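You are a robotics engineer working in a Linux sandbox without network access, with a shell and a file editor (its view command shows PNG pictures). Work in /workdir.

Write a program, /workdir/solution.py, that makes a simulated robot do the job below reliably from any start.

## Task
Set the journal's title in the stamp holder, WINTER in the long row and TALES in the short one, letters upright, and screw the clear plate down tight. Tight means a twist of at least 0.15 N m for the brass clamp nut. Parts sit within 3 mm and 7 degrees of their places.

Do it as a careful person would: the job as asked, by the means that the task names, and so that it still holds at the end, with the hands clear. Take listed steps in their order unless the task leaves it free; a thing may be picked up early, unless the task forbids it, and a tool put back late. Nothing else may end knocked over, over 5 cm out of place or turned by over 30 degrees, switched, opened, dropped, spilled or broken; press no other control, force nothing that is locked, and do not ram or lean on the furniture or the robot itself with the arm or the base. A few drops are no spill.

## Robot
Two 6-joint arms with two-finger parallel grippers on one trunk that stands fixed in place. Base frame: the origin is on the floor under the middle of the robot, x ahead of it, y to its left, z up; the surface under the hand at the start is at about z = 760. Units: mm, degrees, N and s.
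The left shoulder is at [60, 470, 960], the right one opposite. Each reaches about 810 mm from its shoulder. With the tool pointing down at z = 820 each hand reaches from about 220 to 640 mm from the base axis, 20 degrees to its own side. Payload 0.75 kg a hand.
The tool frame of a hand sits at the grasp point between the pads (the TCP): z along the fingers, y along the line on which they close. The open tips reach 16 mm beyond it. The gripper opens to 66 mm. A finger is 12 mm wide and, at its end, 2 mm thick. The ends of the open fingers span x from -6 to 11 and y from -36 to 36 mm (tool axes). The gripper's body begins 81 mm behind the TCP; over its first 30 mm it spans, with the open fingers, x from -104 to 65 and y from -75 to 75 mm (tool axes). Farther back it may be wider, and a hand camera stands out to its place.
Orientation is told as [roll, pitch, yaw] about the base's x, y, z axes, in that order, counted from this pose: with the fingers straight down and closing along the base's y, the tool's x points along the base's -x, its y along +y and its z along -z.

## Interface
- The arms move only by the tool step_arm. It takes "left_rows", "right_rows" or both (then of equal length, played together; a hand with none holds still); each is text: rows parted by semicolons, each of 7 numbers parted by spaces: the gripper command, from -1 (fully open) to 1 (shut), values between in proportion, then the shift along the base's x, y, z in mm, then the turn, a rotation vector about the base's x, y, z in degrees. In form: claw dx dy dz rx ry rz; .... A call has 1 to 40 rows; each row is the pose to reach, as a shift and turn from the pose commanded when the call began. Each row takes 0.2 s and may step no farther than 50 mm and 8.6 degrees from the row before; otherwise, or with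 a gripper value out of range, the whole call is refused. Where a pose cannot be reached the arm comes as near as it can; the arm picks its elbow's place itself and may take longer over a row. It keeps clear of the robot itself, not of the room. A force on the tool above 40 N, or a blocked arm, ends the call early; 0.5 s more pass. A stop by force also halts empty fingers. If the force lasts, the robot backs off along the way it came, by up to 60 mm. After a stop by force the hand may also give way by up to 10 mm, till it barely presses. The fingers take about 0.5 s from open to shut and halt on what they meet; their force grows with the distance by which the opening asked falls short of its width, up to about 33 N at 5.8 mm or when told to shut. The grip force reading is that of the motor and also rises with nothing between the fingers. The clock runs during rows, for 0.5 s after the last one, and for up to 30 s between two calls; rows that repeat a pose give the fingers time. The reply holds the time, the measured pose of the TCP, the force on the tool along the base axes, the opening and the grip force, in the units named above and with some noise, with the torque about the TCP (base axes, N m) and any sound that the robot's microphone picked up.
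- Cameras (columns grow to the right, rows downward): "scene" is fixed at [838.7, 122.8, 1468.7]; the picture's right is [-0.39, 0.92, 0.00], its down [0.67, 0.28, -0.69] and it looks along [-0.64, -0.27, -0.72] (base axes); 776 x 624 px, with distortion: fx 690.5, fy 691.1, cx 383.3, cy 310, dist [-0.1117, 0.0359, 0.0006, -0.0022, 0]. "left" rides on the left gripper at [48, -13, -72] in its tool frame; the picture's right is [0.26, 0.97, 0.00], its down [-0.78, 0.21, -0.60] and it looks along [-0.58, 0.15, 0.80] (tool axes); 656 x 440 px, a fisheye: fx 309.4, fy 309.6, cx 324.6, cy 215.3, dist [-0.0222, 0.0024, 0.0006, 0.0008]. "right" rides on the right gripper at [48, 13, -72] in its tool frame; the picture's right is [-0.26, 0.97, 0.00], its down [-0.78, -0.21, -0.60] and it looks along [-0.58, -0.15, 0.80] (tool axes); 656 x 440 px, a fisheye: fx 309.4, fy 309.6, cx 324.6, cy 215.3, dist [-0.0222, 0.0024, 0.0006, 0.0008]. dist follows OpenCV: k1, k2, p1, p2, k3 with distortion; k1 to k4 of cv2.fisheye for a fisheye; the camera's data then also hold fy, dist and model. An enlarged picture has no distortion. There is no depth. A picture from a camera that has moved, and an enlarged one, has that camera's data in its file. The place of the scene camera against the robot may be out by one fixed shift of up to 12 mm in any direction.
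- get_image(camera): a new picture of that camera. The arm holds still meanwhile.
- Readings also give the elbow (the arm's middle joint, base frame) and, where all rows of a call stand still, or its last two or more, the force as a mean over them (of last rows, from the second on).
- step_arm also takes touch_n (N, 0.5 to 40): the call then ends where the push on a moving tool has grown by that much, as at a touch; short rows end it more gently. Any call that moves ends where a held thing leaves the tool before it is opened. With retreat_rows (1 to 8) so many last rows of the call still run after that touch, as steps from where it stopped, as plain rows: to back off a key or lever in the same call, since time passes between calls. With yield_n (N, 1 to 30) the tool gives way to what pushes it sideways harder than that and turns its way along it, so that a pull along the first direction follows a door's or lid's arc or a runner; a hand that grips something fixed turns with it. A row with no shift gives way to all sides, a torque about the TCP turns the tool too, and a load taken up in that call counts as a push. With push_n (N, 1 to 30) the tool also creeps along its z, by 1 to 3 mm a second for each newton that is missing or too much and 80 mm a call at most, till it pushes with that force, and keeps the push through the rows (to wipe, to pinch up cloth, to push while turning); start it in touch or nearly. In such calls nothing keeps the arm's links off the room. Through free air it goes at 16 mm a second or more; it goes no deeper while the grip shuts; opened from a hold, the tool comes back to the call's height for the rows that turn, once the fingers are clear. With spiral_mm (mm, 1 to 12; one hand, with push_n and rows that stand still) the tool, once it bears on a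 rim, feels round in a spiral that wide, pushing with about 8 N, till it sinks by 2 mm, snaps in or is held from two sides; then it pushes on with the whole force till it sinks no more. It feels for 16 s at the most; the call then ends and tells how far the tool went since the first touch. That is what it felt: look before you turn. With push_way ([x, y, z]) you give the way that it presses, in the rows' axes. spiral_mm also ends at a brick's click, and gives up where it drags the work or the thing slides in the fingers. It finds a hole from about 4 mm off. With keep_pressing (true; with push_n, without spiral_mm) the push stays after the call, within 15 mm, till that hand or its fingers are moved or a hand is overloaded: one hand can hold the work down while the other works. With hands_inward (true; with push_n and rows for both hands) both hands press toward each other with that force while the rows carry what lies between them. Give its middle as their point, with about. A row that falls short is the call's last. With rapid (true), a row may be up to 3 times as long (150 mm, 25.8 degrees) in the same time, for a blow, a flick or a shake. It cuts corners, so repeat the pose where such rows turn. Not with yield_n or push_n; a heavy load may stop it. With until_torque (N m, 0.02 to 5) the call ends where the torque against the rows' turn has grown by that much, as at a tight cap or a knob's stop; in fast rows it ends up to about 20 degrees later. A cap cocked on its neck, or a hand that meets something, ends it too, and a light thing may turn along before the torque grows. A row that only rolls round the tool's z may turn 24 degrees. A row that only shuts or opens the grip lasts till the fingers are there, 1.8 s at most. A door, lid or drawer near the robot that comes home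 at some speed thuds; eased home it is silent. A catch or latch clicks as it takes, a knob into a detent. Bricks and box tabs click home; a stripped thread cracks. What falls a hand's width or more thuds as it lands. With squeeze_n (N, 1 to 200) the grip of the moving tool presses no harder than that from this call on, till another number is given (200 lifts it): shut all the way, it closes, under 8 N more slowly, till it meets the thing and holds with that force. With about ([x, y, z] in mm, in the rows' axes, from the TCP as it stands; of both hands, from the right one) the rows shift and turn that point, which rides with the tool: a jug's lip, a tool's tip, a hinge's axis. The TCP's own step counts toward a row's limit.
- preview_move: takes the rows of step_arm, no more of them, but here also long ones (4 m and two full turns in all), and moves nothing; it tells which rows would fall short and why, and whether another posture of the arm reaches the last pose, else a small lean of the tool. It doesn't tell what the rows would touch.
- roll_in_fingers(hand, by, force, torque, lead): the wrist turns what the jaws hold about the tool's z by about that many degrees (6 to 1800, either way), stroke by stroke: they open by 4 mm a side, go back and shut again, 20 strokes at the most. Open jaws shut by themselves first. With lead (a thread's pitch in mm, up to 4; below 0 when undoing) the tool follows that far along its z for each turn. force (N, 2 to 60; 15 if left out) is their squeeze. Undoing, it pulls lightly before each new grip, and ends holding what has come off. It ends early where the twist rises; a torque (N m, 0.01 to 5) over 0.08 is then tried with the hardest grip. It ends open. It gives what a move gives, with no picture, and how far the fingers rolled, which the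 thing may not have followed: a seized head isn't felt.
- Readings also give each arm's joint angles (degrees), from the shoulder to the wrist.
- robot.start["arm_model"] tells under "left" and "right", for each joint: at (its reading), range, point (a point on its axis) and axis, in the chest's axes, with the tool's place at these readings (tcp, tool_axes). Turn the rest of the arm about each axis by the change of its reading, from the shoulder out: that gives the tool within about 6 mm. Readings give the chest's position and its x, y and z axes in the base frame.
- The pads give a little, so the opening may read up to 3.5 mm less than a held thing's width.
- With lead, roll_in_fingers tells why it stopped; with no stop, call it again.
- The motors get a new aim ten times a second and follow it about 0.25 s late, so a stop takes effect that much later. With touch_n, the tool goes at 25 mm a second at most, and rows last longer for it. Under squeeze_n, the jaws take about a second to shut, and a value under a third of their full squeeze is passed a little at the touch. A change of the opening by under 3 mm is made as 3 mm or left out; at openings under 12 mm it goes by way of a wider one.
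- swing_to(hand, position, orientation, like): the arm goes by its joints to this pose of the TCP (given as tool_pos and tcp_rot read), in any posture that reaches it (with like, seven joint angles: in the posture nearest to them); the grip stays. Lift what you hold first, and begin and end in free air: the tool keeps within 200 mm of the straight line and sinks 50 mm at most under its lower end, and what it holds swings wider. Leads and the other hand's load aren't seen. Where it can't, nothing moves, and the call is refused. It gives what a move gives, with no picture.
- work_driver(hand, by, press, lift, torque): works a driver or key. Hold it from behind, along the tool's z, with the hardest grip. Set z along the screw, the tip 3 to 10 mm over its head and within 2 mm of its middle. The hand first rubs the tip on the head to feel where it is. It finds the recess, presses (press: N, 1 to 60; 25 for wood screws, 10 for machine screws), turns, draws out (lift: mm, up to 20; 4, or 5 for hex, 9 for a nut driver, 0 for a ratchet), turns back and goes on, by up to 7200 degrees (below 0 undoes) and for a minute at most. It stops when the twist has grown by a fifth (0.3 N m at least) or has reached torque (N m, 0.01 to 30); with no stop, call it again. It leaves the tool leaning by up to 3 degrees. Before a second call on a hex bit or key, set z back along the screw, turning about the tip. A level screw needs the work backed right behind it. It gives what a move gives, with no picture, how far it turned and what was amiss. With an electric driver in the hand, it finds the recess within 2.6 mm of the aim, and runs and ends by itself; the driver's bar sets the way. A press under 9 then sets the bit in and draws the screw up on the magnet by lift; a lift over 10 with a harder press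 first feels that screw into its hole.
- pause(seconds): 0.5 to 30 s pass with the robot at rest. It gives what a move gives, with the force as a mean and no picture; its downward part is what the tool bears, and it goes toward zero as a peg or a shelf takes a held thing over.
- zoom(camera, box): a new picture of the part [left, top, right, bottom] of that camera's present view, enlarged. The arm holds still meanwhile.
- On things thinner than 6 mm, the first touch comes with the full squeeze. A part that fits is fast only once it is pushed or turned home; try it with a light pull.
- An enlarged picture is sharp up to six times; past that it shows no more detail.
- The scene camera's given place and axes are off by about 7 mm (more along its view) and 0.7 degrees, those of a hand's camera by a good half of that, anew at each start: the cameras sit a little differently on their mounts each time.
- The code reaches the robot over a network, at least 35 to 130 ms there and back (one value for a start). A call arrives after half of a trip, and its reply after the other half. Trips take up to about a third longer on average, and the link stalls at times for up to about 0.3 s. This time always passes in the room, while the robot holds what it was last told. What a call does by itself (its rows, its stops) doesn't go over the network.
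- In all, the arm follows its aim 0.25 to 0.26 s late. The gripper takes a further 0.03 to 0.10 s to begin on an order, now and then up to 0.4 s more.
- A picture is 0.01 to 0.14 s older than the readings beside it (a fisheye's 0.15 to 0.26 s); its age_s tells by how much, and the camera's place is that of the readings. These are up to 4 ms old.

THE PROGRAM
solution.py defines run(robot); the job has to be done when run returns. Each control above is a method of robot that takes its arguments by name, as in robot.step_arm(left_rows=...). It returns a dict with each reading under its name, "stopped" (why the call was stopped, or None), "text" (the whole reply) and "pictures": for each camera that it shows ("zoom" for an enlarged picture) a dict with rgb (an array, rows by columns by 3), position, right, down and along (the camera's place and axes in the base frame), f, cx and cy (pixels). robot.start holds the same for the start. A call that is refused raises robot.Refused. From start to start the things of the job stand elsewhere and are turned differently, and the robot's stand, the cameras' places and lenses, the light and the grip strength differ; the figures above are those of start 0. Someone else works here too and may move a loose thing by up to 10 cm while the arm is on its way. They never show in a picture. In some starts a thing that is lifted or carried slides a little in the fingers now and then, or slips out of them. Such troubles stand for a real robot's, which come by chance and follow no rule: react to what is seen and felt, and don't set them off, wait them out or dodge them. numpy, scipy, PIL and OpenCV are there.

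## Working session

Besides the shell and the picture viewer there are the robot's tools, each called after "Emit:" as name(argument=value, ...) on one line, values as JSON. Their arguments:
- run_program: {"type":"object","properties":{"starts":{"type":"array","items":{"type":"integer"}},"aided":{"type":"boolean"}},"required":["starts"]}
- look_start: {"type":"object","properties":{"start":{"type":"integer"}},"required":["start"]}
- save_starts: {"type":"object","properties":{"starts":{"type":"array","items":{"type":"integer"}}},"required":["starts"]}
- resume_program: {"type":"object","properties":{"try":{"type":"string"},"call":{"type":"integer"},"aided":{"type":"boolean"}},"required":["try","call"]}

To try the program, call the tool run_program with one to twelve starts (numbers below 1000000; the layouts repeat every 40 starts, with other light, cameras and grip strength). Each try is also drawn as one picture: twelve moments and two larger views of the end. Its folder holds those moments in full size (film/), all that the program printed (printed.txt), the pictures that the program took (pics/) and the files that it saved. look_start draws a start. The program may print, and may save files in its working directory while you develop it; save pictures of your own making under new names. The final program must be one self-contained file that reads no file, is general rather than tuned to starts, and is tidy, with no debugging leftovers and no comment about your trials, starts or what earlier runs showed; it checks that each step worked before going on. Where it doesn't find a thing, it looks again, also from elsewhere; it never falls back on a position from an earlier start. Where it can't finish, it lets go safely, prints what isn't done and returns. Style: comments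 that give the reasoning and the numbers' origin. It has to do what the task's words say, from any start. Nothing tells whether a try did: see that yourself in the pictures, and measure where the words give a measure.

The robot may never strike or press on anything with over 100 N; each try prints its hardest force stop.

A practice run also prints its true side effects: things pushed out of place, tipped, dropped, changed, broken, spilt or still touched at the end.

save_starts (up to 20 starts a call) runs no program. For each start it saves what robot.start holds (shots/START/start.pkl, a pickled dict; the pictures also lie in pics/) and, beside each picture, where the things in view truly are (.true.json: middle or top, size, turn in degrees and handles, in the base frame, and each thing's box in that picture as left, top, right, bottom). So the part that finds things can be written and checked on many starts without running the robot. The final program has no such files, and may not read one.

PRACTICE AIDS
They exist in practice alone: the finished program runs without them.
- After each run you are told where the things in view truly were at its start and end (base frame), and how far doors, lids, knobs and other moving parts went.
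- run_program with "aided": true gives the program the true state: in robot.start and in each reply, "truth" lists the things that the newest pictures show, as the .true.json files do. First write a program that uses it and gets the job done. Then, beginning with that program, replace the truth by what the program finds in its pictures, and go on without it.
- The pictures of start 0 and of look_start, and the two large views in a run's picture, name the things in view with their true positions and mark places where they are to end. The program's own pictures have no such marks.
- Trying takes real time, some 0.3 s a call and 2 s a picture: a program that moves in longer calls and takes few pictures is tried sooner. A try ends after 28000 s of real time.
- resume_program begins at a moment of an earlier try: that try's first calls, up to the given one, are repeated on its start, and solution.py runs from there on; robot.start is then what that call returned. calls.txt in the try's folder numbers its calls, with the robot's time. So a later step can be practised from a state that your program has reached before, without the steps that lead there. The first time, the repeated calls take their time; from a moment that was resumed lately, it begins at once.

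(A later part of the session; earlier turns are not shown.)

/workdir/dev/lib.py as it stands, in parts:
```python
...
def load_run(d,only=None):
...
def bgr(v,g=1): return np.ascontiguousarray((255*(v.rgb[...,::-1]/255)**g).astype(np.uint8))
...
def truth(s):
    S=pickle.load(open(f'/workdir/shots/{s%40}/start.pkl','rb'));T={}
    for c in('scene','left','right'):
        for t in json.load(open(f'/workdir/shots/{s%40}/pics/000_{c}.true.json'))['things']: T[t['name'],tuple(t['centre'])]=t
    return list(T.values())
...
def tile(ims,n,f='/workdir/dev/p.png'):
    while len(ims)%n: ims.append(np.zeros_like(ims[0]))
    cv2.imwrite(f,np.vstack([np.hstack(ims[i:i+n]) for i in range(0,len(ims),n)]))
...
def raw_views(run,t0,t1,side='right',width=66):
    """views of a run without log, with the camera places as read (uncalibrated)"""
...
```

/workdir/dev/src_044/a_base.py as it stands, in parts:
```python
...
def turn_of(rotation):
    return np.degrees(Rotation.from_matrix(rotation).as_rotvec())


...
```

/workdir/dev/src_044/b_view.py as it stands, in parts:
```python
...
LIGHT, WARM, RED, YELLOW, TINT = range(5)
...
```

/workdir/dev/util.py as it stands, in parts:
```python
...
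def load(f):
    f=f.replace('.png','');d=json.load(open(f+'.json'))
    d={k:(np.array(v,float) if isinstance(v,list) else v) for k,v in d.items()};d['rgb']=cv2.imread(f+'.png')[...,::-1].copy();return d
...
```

View /workdir/runs/045_start499/film.png

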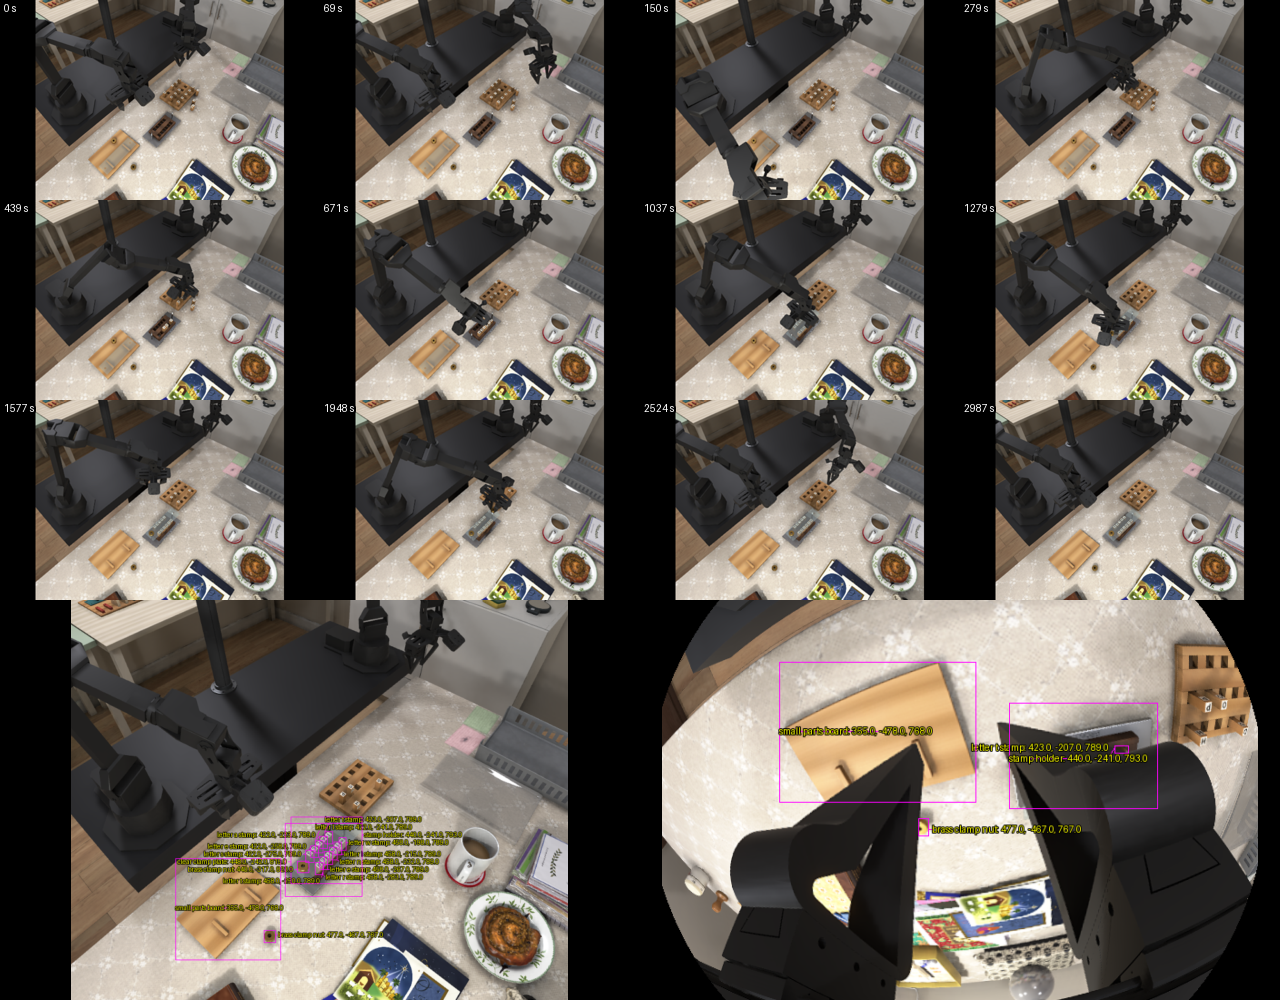

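```bash
cd /workdir; ls runs/045_start499 runs/045_start499/film; ls runs/045_start499/pics | wc -l; cat dev/zs.py; cat dev/lib.py; cat dev/ed.py
```

```text
runs/045_start499:
calls.txt
film
film.png
pics
printed.txt
solution.py

runs/045_start499/film:
00_0s.png
01_69s.png
02_150s.png
03_279s.png
04_439s.png
05_671s.png
06_1037s.png
07_1279s.png
08_1577s.png
09_1948s.png
10_2524s.png
11_2987s.png
526
"""zs.py run t0 t1 [every] [n] [size]: montage of a run's zoom pictures between two times"""
import sys,glob,os,cv2,numpy as np
run=sys.argv[1];t0,t1=map(float,sys.argv[2:4]);ev,n,size=(list(map(int,sys.argv[4:]))+[1,6,210][len(sys.argv)-4:])
Z=[(int(l.split()[0]),float(l.split()[1])) for l in open(f'/workdir/runs/{run}/calls.txt') if l.split()[3]=='zoom']
F=sorted(glob.glob(f'/workdir/runs/{run}/pics/*zoom.png'),key=lambda f:int(os.path.basename(f).split('_')[0]));print(len(Z),len(F))
ims=[]
for (c,t),f in list(x for x in zip(Z,F) if t0<=x[0][1]<=t1)[::ev]:
    im=cv2.resize((255*(cv2.imread(f)/255)**.8).astype(np.uint8),(size,size),interpolation=cv2.INTER_AREA);cv2.putText(im,f'c{c} {t:.0f}s',(3,13),0,.45,(0,0,255),1);ims.append(im)
print(len(ims))
while len(ims)%n: ims.append(np.zeros_like(ims[0]))
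cv2.imwrite('/workdir/dev/p.png',np.vstack([np.hstack(ims[i:i+n]) for i in range(0,len(ims),n)]))
import glob,pickle,json,sys,time
for _f in sorted(glob.glob('/workdir/src/*.py')): exec(compile(open(_f).read(),_f,'exec'))
sys.path.insert(0,'/workdir/dev');from mont import mont
np.set_printoptions(precision=2,suppress=True,linewidth=200)
class Fake: pass
import os
def pic(d,D,i):
    p=D['views'][i]
    if 'png' in p: return cv2.imdecode(p['png'],1)
    F=sorted(glob.glob(f'/workdir/runs/{d}/pics/*zoom.png'),key=lambda f:int(os.path.basename(f).split('_')[0]))[-len(D['views']):]
    return cv2.imread(F[i])[...,::-1].copy()
NOTE=lambda *a:None
def load_run(d,only=None):
    D=pickle.load(open(glob.glob(f'/workdir/runs/{d}')[0]+'/log.pkl','rb'));r=Fake();r.start=D['start'];A={s:Arm(r,s) for s in('left','right')};V=[]
    for s in A:
        if np.ndim(D['cal'][s][0])==2: A[s].errors,A[s].mount=D['cal'][s]
    for i,p in enumerate(D['views']):
        if only and not only(i,p): continue
        if 'rgb' not in p: p=dict(p,rgb=pic(d,D,i))
        a=A[p['side']];a.joints,a.width=p['joints'],p['width'];v=View(p,a);v.rgb=p['rgb'];v.tag=p['tag'];v.extra=p.get('extra');v.index=i;V.append(v)
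    for s in A:
        if 'cast' in D and len(D['cast'][s])>=4: A[s].cast=np.r_[D['cast'][s][:4],4*D['cast'][s][2]]
        elif V: A[s].cast=table_colour([v for v in V if v.arm is A[s]] or V)
    return D,A,V
def bgr(v,g=1): return np.ascontiguousarray((255*(v.rgb[...,::-1]/255)**g).astype(np.uint8))
def dots(im,v,P,col=(0,255,0),s=1,r=1):
    for p in v.pixels(np.asarray(P,float).reshape(-1,3)): cv2.circle(im,tuple(np.clip(((p+.5)*s-.5)*8,-1e5,1e5).round().astype(int).tolist()),int(8*r),col,-1,16,3)
    return im
def truth(s):
    S=pickle.load(open(f'/workdir/shots/{s%40}/start.pkl','rb'));T={}
    for c in('scene','left','right'):
        for t in json.load(open(f'/workdir/shots/{s%40}/pics/000_{c}.true.json'))['things']: T[t['name'],tuple(t['centre'])]=t
    return list(T.values())
def align(s,V):
    """rigid map from true base frame to the calibrated one, from labels"""
    tr=[t for t in truth(s) if t['name'].startswith('letter') and t['name'].endswith('stamp') and not t['tilt']];P=[];Q=[]
    for v in V:
        for k,T,sc in standing_stamps(v):
            c=min(tr,key=lambda t:length(t['centre'][:2]-T[:2,3]));p=np.add(c['centre'],(0,0,21))
            if length(p[:2]-T[:2,3])<16 and c['name'][7].upper()==k: P.append(p);Q.append(v.on_level(v.pixels(T[None,:3,3]),p[2])[0])
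    x=least_squares(lambda x:(at(flat(x[0],x[1],0,x[2]),P)-Q).ravel(),np.zeros(3),loss='soft_l1').x;return flat(x[0],x[1],0,x[2])
HOLD=lambda s:flat({20:490,22:490,38:490,28:540}.get(s%40,440),min([-240,-190,-140,-90],key=lambda y:abs(y-235-[t for t in truth(s) if 'plate' in t['name']][0]['centre'][1])),760,-90)
def show(run,idx,n=3,size=400,g=.8):
    D=pickle.load(open(f'/workdir/runs/{run}/log.pkl','rb'));ims=[]
    for i in idx:
        p=D['views'][i];im=np.ascontiguousarray((255*(pic(run,D,i)[...,::-1]/255)**g).astype(np.uint8));im=cv2.resize(im,(size,size),interpolation=cv2.INTER_AREA);cv2.putText(im,f"{i%len(D['views'])} {p['tag']} c{p['extra']['call']}",(4,14),0,.45,(0,255,255),1);ims.append(im)
    tile(ims,n)
def tile(ims,n,f='/workdir/dev/p.png'):
    while len(ims)%n: ims.append(np.zeros_like(ims[0]))
    cv2.imwrite(f,np.vstack([np.hstack(ims[i:i+n]) for i in range(0,len(ims),n)]))
def calls(run,a,b=None):
    D,A,_=load_run(run,lambda i,p:False);C=[c for c in D['calls'] if a<=c[0]<=(b or 1e9)] if a>0 else D['calls'][a:];last={}
    for n,k,r,t,_,w,aim,*_ in C:
        o=[]
        for s in A:
            if s+'_tool_pos' not in r: continue
            A[s].read(r);T=A[s].tool
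            if aim[s] is not None and (s not in last or length(last[s]-T[:3,3])>.15 or k=='zoom' and s==last.get('s')): o.append(f"{s[0]} {T[:3,3].round(1)} d{(T[:3,3]-aim[s][:3,3]).round(1)} rot{length(turn_of(T[:3,:3].T@aim[s][:3,:3])):.1f} w{A[s].width} F{r[s+'_ft_force']}");last['s']=s
            last[s]=T[:3,3]
        if k!='pause': print(n,k[:4],r.get('time',''),'/'.join(w[:3]),*o,r.get('stopped') or '')
def jl(run,a,b,side='right'):
    D,A,_=load_run(run,lambda i,p:False);A=A[side];pq=pc=None
    for n,k,r,t,_,w,aim,cm in D['calls']:
        if a<=n<=b and k=='step_arm':
            A.read(r);q=A.joints;c=cm[side][1];tg=A.joints_for(aim[side])+cm[side][0]
            if pq is not None: print(n,w[1][:6],'dtg',(tg-pq[1])[[0,1,2,4]],'dq',(q-pq[0])[[0,1,2,4]],'q-tg',(q-tg)[[0,1,2,4]],'dz %.1f'%(A.tool[2,3]-aim[side][2,3]),r[side+'_ft_force'])
            else: print('q',q,'lever z',A.levers(q,(0,0,0))[:,2],'droop',q-A.command_for(q,0),'fric',A.command_for(q,1)-A.command_for(q,0))
            pq=q,tg
def logs(run,a=0,b=1e9,skip=()):
    D=pickle.load(open(glob.glob(f'/workdir/runs/{run}')[0]+'/log.pkl','rb'))
    def f(x):
        if isinstance(x,np.ndarray) and x.shape==(4,4): return f'{x[:3,3].round(1)}/{turn_of(x[:3,:3]).round(1)}'
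        return np.round(x,2) if isinstance(x,(float,np.ndarray)) else x
    for l in D['log']:
        if a<=l[0]<=b and l[1] not in skip: print(*map(f,l))
def tw(run,a,b):
    D,A,_=load_run(run,lambda i,p:False);A=A['right']
    for n,k,r,t,_,w,aim,cm in D['calls']:
        if a<=n<=b and k in('step_arm','swing_to'):
            A.read(r);print(n,'/'.join(w[:2])[:16],'q6 %.1f c6 %.1f'%(A.joints[5],cm['right'][1][5]),A.tool[:3,3].round(1),'d',(A.tool[:3,3]-aim['right'][:3,3]).round(1),'w',A.width,'g',r['right_finger_force'],'Tz',r['right_torque'][2],r['right_ft_force'],(r.get('stopped') or '')[:30])
def P(run): return pickle.load(open(glob.glob(f'/workdir/runs/{run}')[0]+'/log.pkl','rb'))
def troubles(run):
    D=P(run);print(run,'rss %.0f cpu %.0f'%(D.get('rss',0),D.get('cpu',0)),*[f'[{l[0]}] {l[2][:45]}' for l in D['log'] if l[1]=='trouble'][:int(sys.argv[1]) if len(sys.argv)>1 else 3],sep=' | ')
def vidx(run,call,n=1):
    D=P(run);k=max(i for i,p in enumerate(D['views']) if p['extra']['call']<=call);return list(range(k-n+1,k+1))
def shows(items,n=3,size=400,g=.8):
    ims=[]
    for run,call,k in items:
        D=P(run)
        for i in vidx(run,call,k):
            p=D['views'][i];im=np.ascontiguousarray((255*(pic(run,D,i)[...,::-1]/255)**g).astype(np.uint8));im=cv2.resize(im,(size,size),interpolation=cv2.INTER_AREA);cv2.putText(im,f"{run[9:]} {p['tag']} c{p['extra']['call']}",(4,14),0,.45,(0,0,255),1);ims.append(im)
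    tile(ims,n)
def raw_views(run,t0,t1,side='right',width=66):
    """views of a run without log, with the camera places as read (uncalibrated)"""
    Z=[(int(l.split()[0]),float(l.split()[1])) for l in open(f'/workdir/runs/{run}/calls.txt') if l.split()[3]=='zoom']
    F=sorted(glob.glob(f'/workdir/runs/{run}/pics/*zoom.png'),key=lambda f:int(os.path.basename(f).split('_')[0]));V=[]
    r=Fake();r.start=P('034_start161')['start'];a=Arm(r,side);a.width=width
    for (c,t),f in zip(Z,F):
        if t0<=t<=t1:
            p=json.load(open(f[:-3]+'json'));p['rgb']=cv2.imread(f)[...,::-1].copy();v=View(p,a)
            u,_,w=np.linalg.svd(np.array([p['right'],p['down'],p['along']]).T);v.place(pose(p['position'],u@w)@inverse(a.mount));v.call,v.time=c,t;V.append(v)
    return V
import os
os.chdir('/workdir')
def sub(f,a,b):
    f=[x for x in __import__('glob').glob(f'src/{f}*.py')][0] if '/' not in f else f
    s=open(f).read();assert s.count(a)==1,(f,a,s.count(a));open(f,'w').write(s.replace(a,b))
def between(f,a,b,new):
    """replace from a up to (not including) b; b=None: to the end"""
    f=[x for x in __import__('glob').glob(f'src/{f}*.py')][0] if '/' not in f else f
    s=open(f).read();assert s.count(a)==1,(f,a,s.count(a));i=s.index(a);j=len(s) if b is None else s.index(b,i+1);open(f,'w').write(s[:i]+new+s[j:])
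```

```bash
cd /workdir; grep -n zoom runs/045_start499/calls.txt | awk '$2>940 && $2<1200' | cut -c1-110; python3 dev/zs.py 045_start499 985 1100 1 3 430
```

```text
523:523 943.0 s zoom
527:527 953.8 s zoom
531:531 964.9 s zoom
535:535 975.8 s zoom
538:538 980.3 s zoom
550:550 1003.1 s zoom
552:552 1004.8 s zoom
579:579 1047.9 s zoom
582:582 1053.8 s zoom
585:585 1063.1 s zoom
588:588 1068.3 s zoom
591:591 1075.3 s zoom
602:602 1093.9 s zoom
614:614 1108.1 s zoom
620:620 1115.5 s zoom
629:629 1128.6 s zoom
642:642 1159.0 s zoom
658:658 1193.9 s zoom
260 260
8
```

View /workdir/dev/p.png

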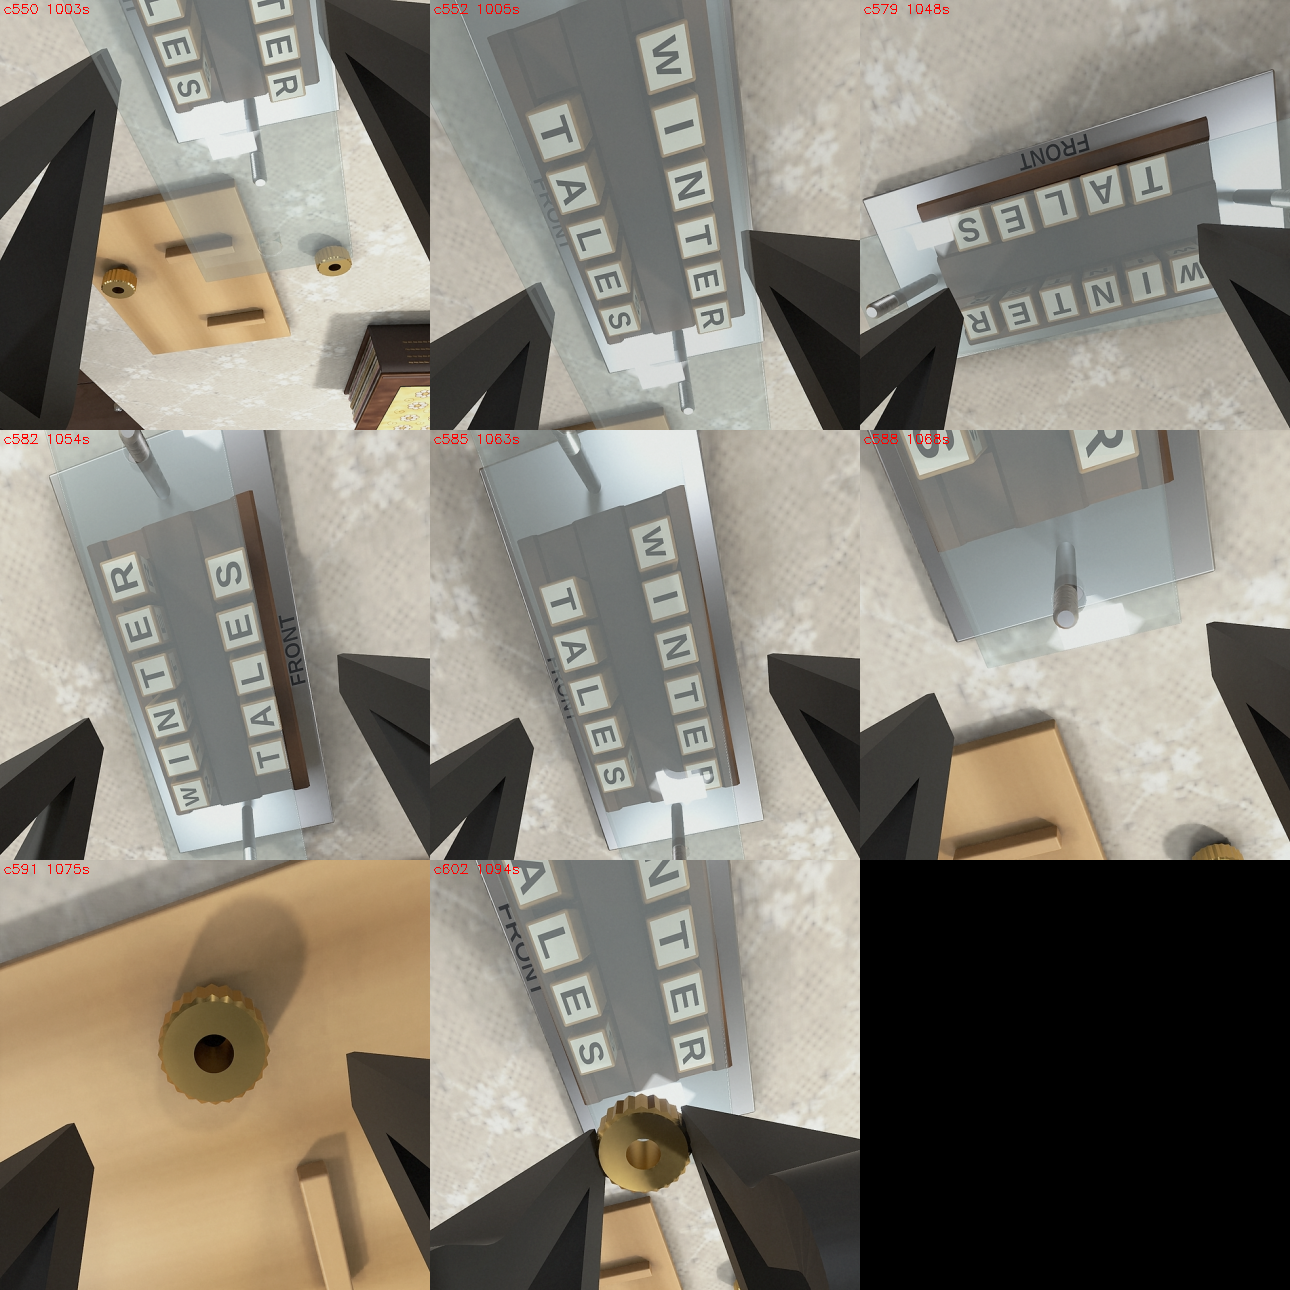

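```bash
cd /workdir; sed -n '538,580p' runs/045_start499/calls.txt | cut -c1-170; grep -n "NOTE" src/*.py | cut -c1-170; cat dev/h.py; cat dev/full.py
```

```text
538 980.3 s zoom
539 981.5 s step_arm
540 983.7 s step_arm
541 985.0 s step_arm
542 986.4 s step_arm
543 987.8 s step_arm
544 989.1 s step_arm
545 991.3 s step_arm
546 999.9 s step_arm
547 1001.2 s step_arm
548 1002.0 s swing_to
549 1003.1 s pause
550 1003.1 s zoom
551 1004.7 s pause
552 1004.8 s zoom
553 1006.9 s step_arm
554 1008.8 s step_arm
555 1010.8 s step_arm
556 1012.8 s step_arm
557 1014.7 s step_arm
558 1016.7 s step_arm
559 1017.9 s step_arm
560 1019.0 s step_arm
561 1020.2 s step_arm
562 1021.3 s step_arm
563 1022.5 s step_arm
564 1023.3 s step_arm
565 1026.6 s step_arm
566 1027.8 s step_arm
567 1029.0 s step_arm
568 1030.1 s step_arm
569 1030.9 s step_arm
570 1034.3 s step_arm
571 1035.4 s step_arm
572 1036.6 s step_arm
573 1037.3 s step_arm
574 1038.5 s step_arm
575 1041.1 s step_arm
576 1046.0 s step_arm
577 1046.8 s swing_to
578 1047.9 s pause
579 1047.9 s zoom
580 1052.7 s step_arm
src/c2_holder.py:127:    NOTE("holder", contrast(found), likeness(found), len(label_sights), inverse(frame) @ found)
src/c3_parts.py:58:    NOTE("held plate", share, inverse(expected) @ frame)
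src/c3_parts.py:127:    NOTE("locate nut", frame, share, count, np.array([result[1] for result in fits]), around)
src/f_job.py:315:            NOTE("held", held)
src/f_job.py:328:                        NOTE("stir", radius, left)
src/f_job.py:353:        NOTE("plate", share, count, inverse(near) @ frame)
src/f_job.py:400:            NOTE("plate left", left)
src/f_job.py:421:                NOTE("nut", share, frame[:3, 3] - near[:3, 3])
src/f_job.py:496:            NOTE("nut left", arm.tool[2, 3] - goal[2, 3], self.gap_under(nut), 0, inverse(self.over_stud(x)) @ nut)
src/f_job.py:545:        NOTE("stroke", turned, max(twists), aim, apart(arm.tool @ pose(PINCH), start), slipped, tight, twists)
src/f_job.py:571:            NOTE("gap", gap)
src/f_job.py:636:            NOTE("trouble", str(trouble))
import pickle,traceback,time,sys
np.set_printoptions(precision=2,suppress=True,linewidth=200)
D=dict(views=[],log=[],calls=[]);TAG=['']
def _who():
    f=sys._getframe(2);o=[]
    while f and len(o)<6:
        if f.f_code.co_filename==_who.__code__.co_filename and f.f_code.co_name not in('g','look','<listcomp>','<genexpr>','send','run','look_at'): o.append(f.f_code.co_name)
        f=f.f_back
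    return o
class Proxy:
    def __init__(s,r,n=0): s.r=r;s.start=r.start;s.Refused=r.Refused;s.n=n
    def __getattr__(s,k):
        f=getattr(s.r,k)
        def g(**a):
            r=f(**a);s.n+=1
            if k=='zoom': s.pic=r['pictures']['zoom']
            D['calls'].append((s.n,k,{x:y for x,y in r.items() if x not in('pictures','text','truth')},r['text'] if k not in('step_arm','zoom','pause') or r.get('stopped') or len(r)>20 else '',r.get('truth') if k=='zoom' else None,_who(),{a_.side:a_.aim for a_ in ARMS},{a_.side:(a_.trim.copy(),a_.command) for a_ in ARMS}));return r
        return g
ARMS=[]
_look=Arm.look
def look(a,box=WIDE):
    v=_look(a,box);w=_who();D['views'].append(dict(f=v.f,cx=v.centre[0],cy=v.centre[1],side=a.side,joints=v.joints,width=v.width,tag=w[0] if w else '',extra=dict(call=a.robot.n,who=w)));return v
Arm.look=look
def log(*a): D['log'].append((ARMS[0].robot.n if ARMS else 0,)+a)
NOTE=log
def save(arms):
    import resource;D['rss']=resource.getrusage(0).ru_maxrss/1e3;D['cpu']=time.process_time()
    D['cal']={a.side:(a.errors,a.mount) for a in arms};D['cast']={a.side:a.cast for a in arms};pickle.dump(D,open('log.pkl','wb'))
def _state(o): return {k:v for k,v in vars(o).items() if k not in('robot','arms','left','right','working','stamps','load')}
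def snap(job,name):
    D.setdefault('snaps',{})[name]=copy.deepcopy(dict(n=job.left.robot.n,job=_state(job),arms=[_state(a) for a in job.arms],working=job.working and job.working.side,stamps=[vars(s) for s in job.stamps]))
def begin(robot,resume=None):
    """resume=(run folder, snap name)"""
    if resume:
        E=pickle.load(open(f'/workdir/runs/{resume[0]}/log.pkl','rb'));S=E['snaps'][resume[1]];D['start']=E['start']
        p=Proxy(robot,S['n']);p.start=E['start'];job=Job(p);vars(job).update(S['job'])
        for a,s in zip(job.arms,S['arms']): vars(a).update(s);a.read(robot.start);a.cast=np.r_[a.cast[:4],4*a.cast[2]]
        job.working={'left':job.left,'right':job.right,None:None}[S['working']];job.stamps=[]
        for s in S['stamps']: job.stamps.append(Stamp(None,None));vars(job.stamps[-1]).update(s)
    else:
        D['start']={k:v for k,v in robot.start.items() if k!='pictures'};job=Job(Proxy(robot))
    ARMS[:]=job.arms;return job
_ms=Job.move_stamp
def move_stamp(job,stamp,arm,grasp,goal):
    snap(job,job.left.robot.n);log('move',stamp.letter,arm.side,stamp.frame,grasp.tool,goal);r=_ms(job,stamp,arm,grasp,goal);log("moved",stamp.letter,stamp.frame,goal,r);return r
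Job.move_stamp=move_stamp
def _snapped(name):
    f=getattr(Job,name)
    def g(job,*a,**k):
        snap(job,job.left.robot.n);log('begin',name,*a,job.left.reply['time'],job.right.reply['time']);return f(job,*a,**k)
    setattr(Job,name,g)
for _n in('draw_holder','survey','lay_plate','fit_nut','screw','withdraw'): _snapped(_n)
_run,_Job=run,Job
def run(robot):
    global Job
    job=begin(robot);Job=lambda r:job
    try: _run(robot)
    except Exception: print(traceback.format_exc()[-700:])
    finally: save(job.arms)
```

```bash
cd /workdir/dev; cat > t_p1.py <<'E'
from lib import *
for d in sorted(glob.glob('/workdir/runs/0[2-4]*_start*')):
    if not os.path.exists(d+'/log.pkl') or os.path.getsize(d+'/log.pkl')<1000: continue
    try: D=pickle.load(open(d+'/log.pkl','rb'))
    except Exception as e: continue
    L=[l for l in D['log'] if l[1]=='plate left']
    if not L: continue
    st=sum(1 for c in D['calls'] if 'stir' in c[5] and 'lay_plate' in c[5])
    H=[l for l in D['log'] if l[1]=='held plate']
    print(d[14:],'stirs',st,'left',[round(float(l[2]),1) for l in L],'held',[(round(float(h[2]),2),h[3][:3,3].round(1).tolist(),turn_of(h[3][:3,:3]).round(1).tolist()) for h in H][:2])
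E
python3 t_p1.py
```

```text
021_start4 stirs 0 left [-0.4] held []
025_start40 stirs 2 left [3.5, -0.8] held []
025_start7 stirs 0 left [0.6] held []
026_start50 stirs 0 left [-0.8] held []
026_start61 stirs 10 left [16.8, 15.9, 15.8, 15.2, 15.7, 1.4] held []
026_start62 stirs 2 left [0.9] held []
026_start64 stirs 0 left [-0.3] held []
026_start68 stirs 0 left [0.5] held []
026_start73 stirs 4 left [16.7, 17.0, 0.6] held []
026_start83 stirs 0 left [1.3] held []
027_start101 stirs 0 left [0.0] held [(0.84, [0.9, -0.2, -0.3], [-0.3, 0.0, -0.0])]
027_start102 stirs 0 left [1.1] held [(0.78, [0.4, -0.3, 0.3], [0.1, -0.2, -0.1])]
027_start104 stirs 0 left [0.4] held [(0.77, [-0.3, 0.0, 0.3], [0.0, -0.1, 0.0])]
027_start108 stirs 0 left [-0.4] held [(0.78, [-0.1, 0.2, 0.6], [0.1, -0.3, -0.1])]
027_start115 stirs 0 left [1.1] held [(0.89, [-0.2, 0.2, 0.6], [0.0, 0.2, -0.1])]
027_start116 stirs 0 left [-0.6] held [(0.87, [1.2, -0.2, 0.1], [0.3, -0.1, 0.2])]
027_start118 stirs 0 left [-0.2] held [(0.79, [0.6, 0.0, 0.7], [-0.0, 0.0, -0.2])]
027_start90 stirs 0 left [1.1] held [(0.85, [-0.0, 0.1, 0.9], [-0.1, -0.2, 0.2])]
031_start129 stirs 0 left [-0.5] held [(0.78, [0.3, 0.1, 0.1], [0.1, 0.2, -0.2])]
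031_start130 stirs 0 left [-0.7] held [(0.81, [0.5, 0.0, 0.5], [-0.3, -0.6, 0.3])]
031_start142 stirs 2 left [4.5] held [(0.68, [0.4, 0.0, 0.4], [-0.1, -0.0, -0.2])]
031_start146 stirs 0 left [0.0] held [(0.88, [0.2, 0.0, -5.3], [0.1, -0.5, 0.7])]
031_start147 stirs 0 left [0.4] held [(0.7, [1.0, 0.1, 1.3], [0.1, 0.4, -0.0])]
031_start148 stirs 0 left [0.6] held [(0.71, [0.6, 0.1, 0.7], [0.0, 0.3, -0.3])]
031_start153 stirs 0 left [1.2] held [(0.79, [1.1, 0.0, 0.2], [0.0, 0.2, -0.2])]
031_start155 stirs 0 left [-0.6] held [(0.71, [0.2, 0.1, -0.1], [0.2, 0.4, -0.2])]
034_start161 stirs 0 left [-0.5] held [(0.73, [0.5, 0.4, 0.7], [-0.0, 0.4, -0.1])]
034_start162 stirs 0 left [1.2] held [(0.85, [0.8, -0.1, 0.0], [0.2, -0.2, -0.1])]
034_start164 stirs 0 left [0.3] held [(0.76, [1.2, 0.1, 0.5], [0.2, 0.2, -0.1])]
034_start166 stirs 0 left [0.4] held [(0.74, [1.1, -0.2, 0.9], [0.2, 0.1, 0.2])]
034_start168 stirs 0 left [0.2] held [(0.94, [1.2, 0.0, 0.6], [0.1, -0.1, 0.3])]
034_start171 stirs 2 left [-0.6] held [(0.76, [1.1, 0.1, -0.2], [-0.1, 0.3, -0.2])]
034_start172 stirs 0 left [-0.6] held [(0.87, [1.0, 0.0, -7.8], [0.1, -0.1, 0.1])]
034_start173 stirs 0 left [0.1] held [(0.81, [0.6, -0.1, 0.1], [-0.1, -0.2, 0.1])]
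034_start174 stirs 0 left [-0.5] held [(0.83, [0.5, 0.0, 0.5], [0.2, 0.0, 0.1])]
034_start178 stirs 1 left [-0.1] held [(0.72, [0.3, 0.0, 1.2], [-0.1, 0.4, -0.1])]
034_start180 stirs 0 left [0.6] held [(0.86, [0.6, -0.0, 0.3], [0.0, -0.4, 0.5])]
034_start185 stirs 0 left [0.7] held [(0.87, [0.2, 0.0, 0.6], [0.1, -0.4, -0.1])]
039_start322 stirs 0 left [0.1] held [(0.73, [-0.0, -0.0, 0.3], [0.1, 0.0, 0.3])]
039_start328 stirs 0 left [-0.5] held [(0.71, [0.2, -0.1, 1.2], [0.3, -0.2, -0.2])]
039_start333 stirs 0 left [-0.2] held [(0.83, [0.6, 0.0, 0.7], [0.0, -0.1, -0.2])]
039_start336 stirs 0 left [-0.4] held [(0.8, [0.5, 0.5, 1.2], [-0.2, 0.0, -0.2])]
039_start338 stirs 0 left [-0.5] held [(0.63, [0.2, 0.3, 1.2], [-0.3, 0.1, -0.4])]
039_start341 stirs 0 left [-0.6] held [(0.75, [0.9, 0.0, 0.7], [-0.2, -0.3, 0.0])]
039_start346 stirs 0 left [-0.6] held [(0.74, [-0.3, 0.1, -0.1], [0.3, -0.6, -0.2])]
039_start350 stirs 0 left [-0.1] held [(0.91, [0.8, -0.0, 0.6], [0.0, -0.3, -0.2])]
039_start353 stirs 0 left [-1.6] held [(0.83, [0.7, -0.2, 0.4], [0.3, 0.2, 0.1])]
039_start355 stirs 0 left [0.0] held [(0.82, [0.6, -0.1, 0.1], [0.1, 0.3, -0.1])]
039_start359 stirs 0 left [-0.2] held [(0.85, [0.6, -0.2, -0.2], [0.5, 0.2, 0.1])]
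044_start440 stirs 0 left [0.9] held [(0.88, [0.8, 0.1, 0.8], [0.2, 0.1, 0.0])]
044_start443 stirs 0 left [1.1] held [(0.44, [-0.5, -0.2, 0.3], [-0.0, -0.5, 0.6])]
044_start445 stirs 0 left [1.5] held [(0.78, [1.0, 0.1, -5.9], [-0.0, -0.1, -0.0])]
044_start448 stirs 0 left [0.1] held [(0.85, [0.1, 0.1, 0.3], [0.3, -0.3, 0.3])]
044_start451 stirs 0 left [-0.3] held [(0.8, [0.3, -0.1, 0.3], [-0.2, 0.2, -0.0])]
044_start454 stirs 0 left [-0.8] held [(0.3, [9.6, -1.8, -2.9], [-0.1, 0.6, -0.3])]
044_start458 stirs 0 left [0.7] held [(0.79, [-0.5, 0.0, 0.9], [-0.2, -0.3, 0.1])]
044_start460 stirs 0 left [-0.2] held [(0.84, [1.2, 0.0, -0.4], [0.0, -0.0, 0.2])]
044_start462 stirs 0 left [0.6] held [(0.66, [0.4, -0.0, 0.4], [-0.1, 0.1, 0.3])]
044_start468 stirs 0 left [-0.3] held [(0.67, [0.5, -0.1, 0.6], [-0.0, 0.4, 0.1])]
044_start473 stirs 0 left [-0.3] held [(0.77, [1.0, -0.1, 1.1], [-0.0, 0.2, 0.2])]
044_start476 stirs 0 left [-0.4] held [(0.83, [0.5, 0.2, 0.5], [0.2, -0.0, 0.2])]
```

```bash
cd /workdir/dev; cat > t_p2.py <<'E'
from lib import *
V=raw_views('045_start499',1040,1070)
import itertools
ims=[]
for v in V[:4]:
    t=v.channels[TINT];m=np.median(t[v.channels[LIGHT]>np.median(v.channels[LIGHT])])
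    ims.append(cv2.resize(cv2.cvtColor(np.clip(128+160*(t-m+.15),0,255).astype(np.uint8),8),(400,400)))
for r in('044_start440','044_start454'):
    D,A,W=load_run(r,lambda i,p:'lay_plate' in p['extra']['who'] and 'find_holder' in p['extra']['who'])
    for v in W:
        t=v.channels[TINT];m=np.median(t[v.channels[LIGHT]>np.median(v.channels[LIGHT])])
        ims.append(cv2.resize(cv2.cvtColor(np.clip(128+160*(t-m+.15),0,255).astype(np.uint8),8),(400,400)))
    ims.append(cv2.resize(bgr(W[1]),(400,400)))
tile(ims,4)
print([t for t in truth(19) if 'plate' in t['name']])
E
python3 t_p2.py; grep -n "^def \|^class " ../src/c3_parts.py; ls ../src
```

```text
[{'name': 'clear clamp plate', 'centre': [383.0, -477.0, 779.0], 'size': [180.0, 54.0, 6.0], 'yaw': -88.0, 'tilt': 0, 'foot_top_z': [776.0, 782.0], 'box': [152, 85, 276, 170]}]
14:def find_rack(views, stamps):
25:def plate_edges(view, frame):
29:def find_plate(views):
45:def held_plate(view, expected):
62:def nut_pose(middle, yaw, tilt):
67:def nut_top(view, frame):
72:def nut_outline(view, frame):
83:def brass(view):
90:def brass_in(view):
101:def brass_round(view, frame):
108:def locate_nut(views, near):
133:def merged(sightings, spacing):
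144:def open_table(views):
a_base.py
b_view.py
c1_labels.py
c2_holder.py
c3_parts.py
d_arm.py
e_plan.py
f_job.py
```

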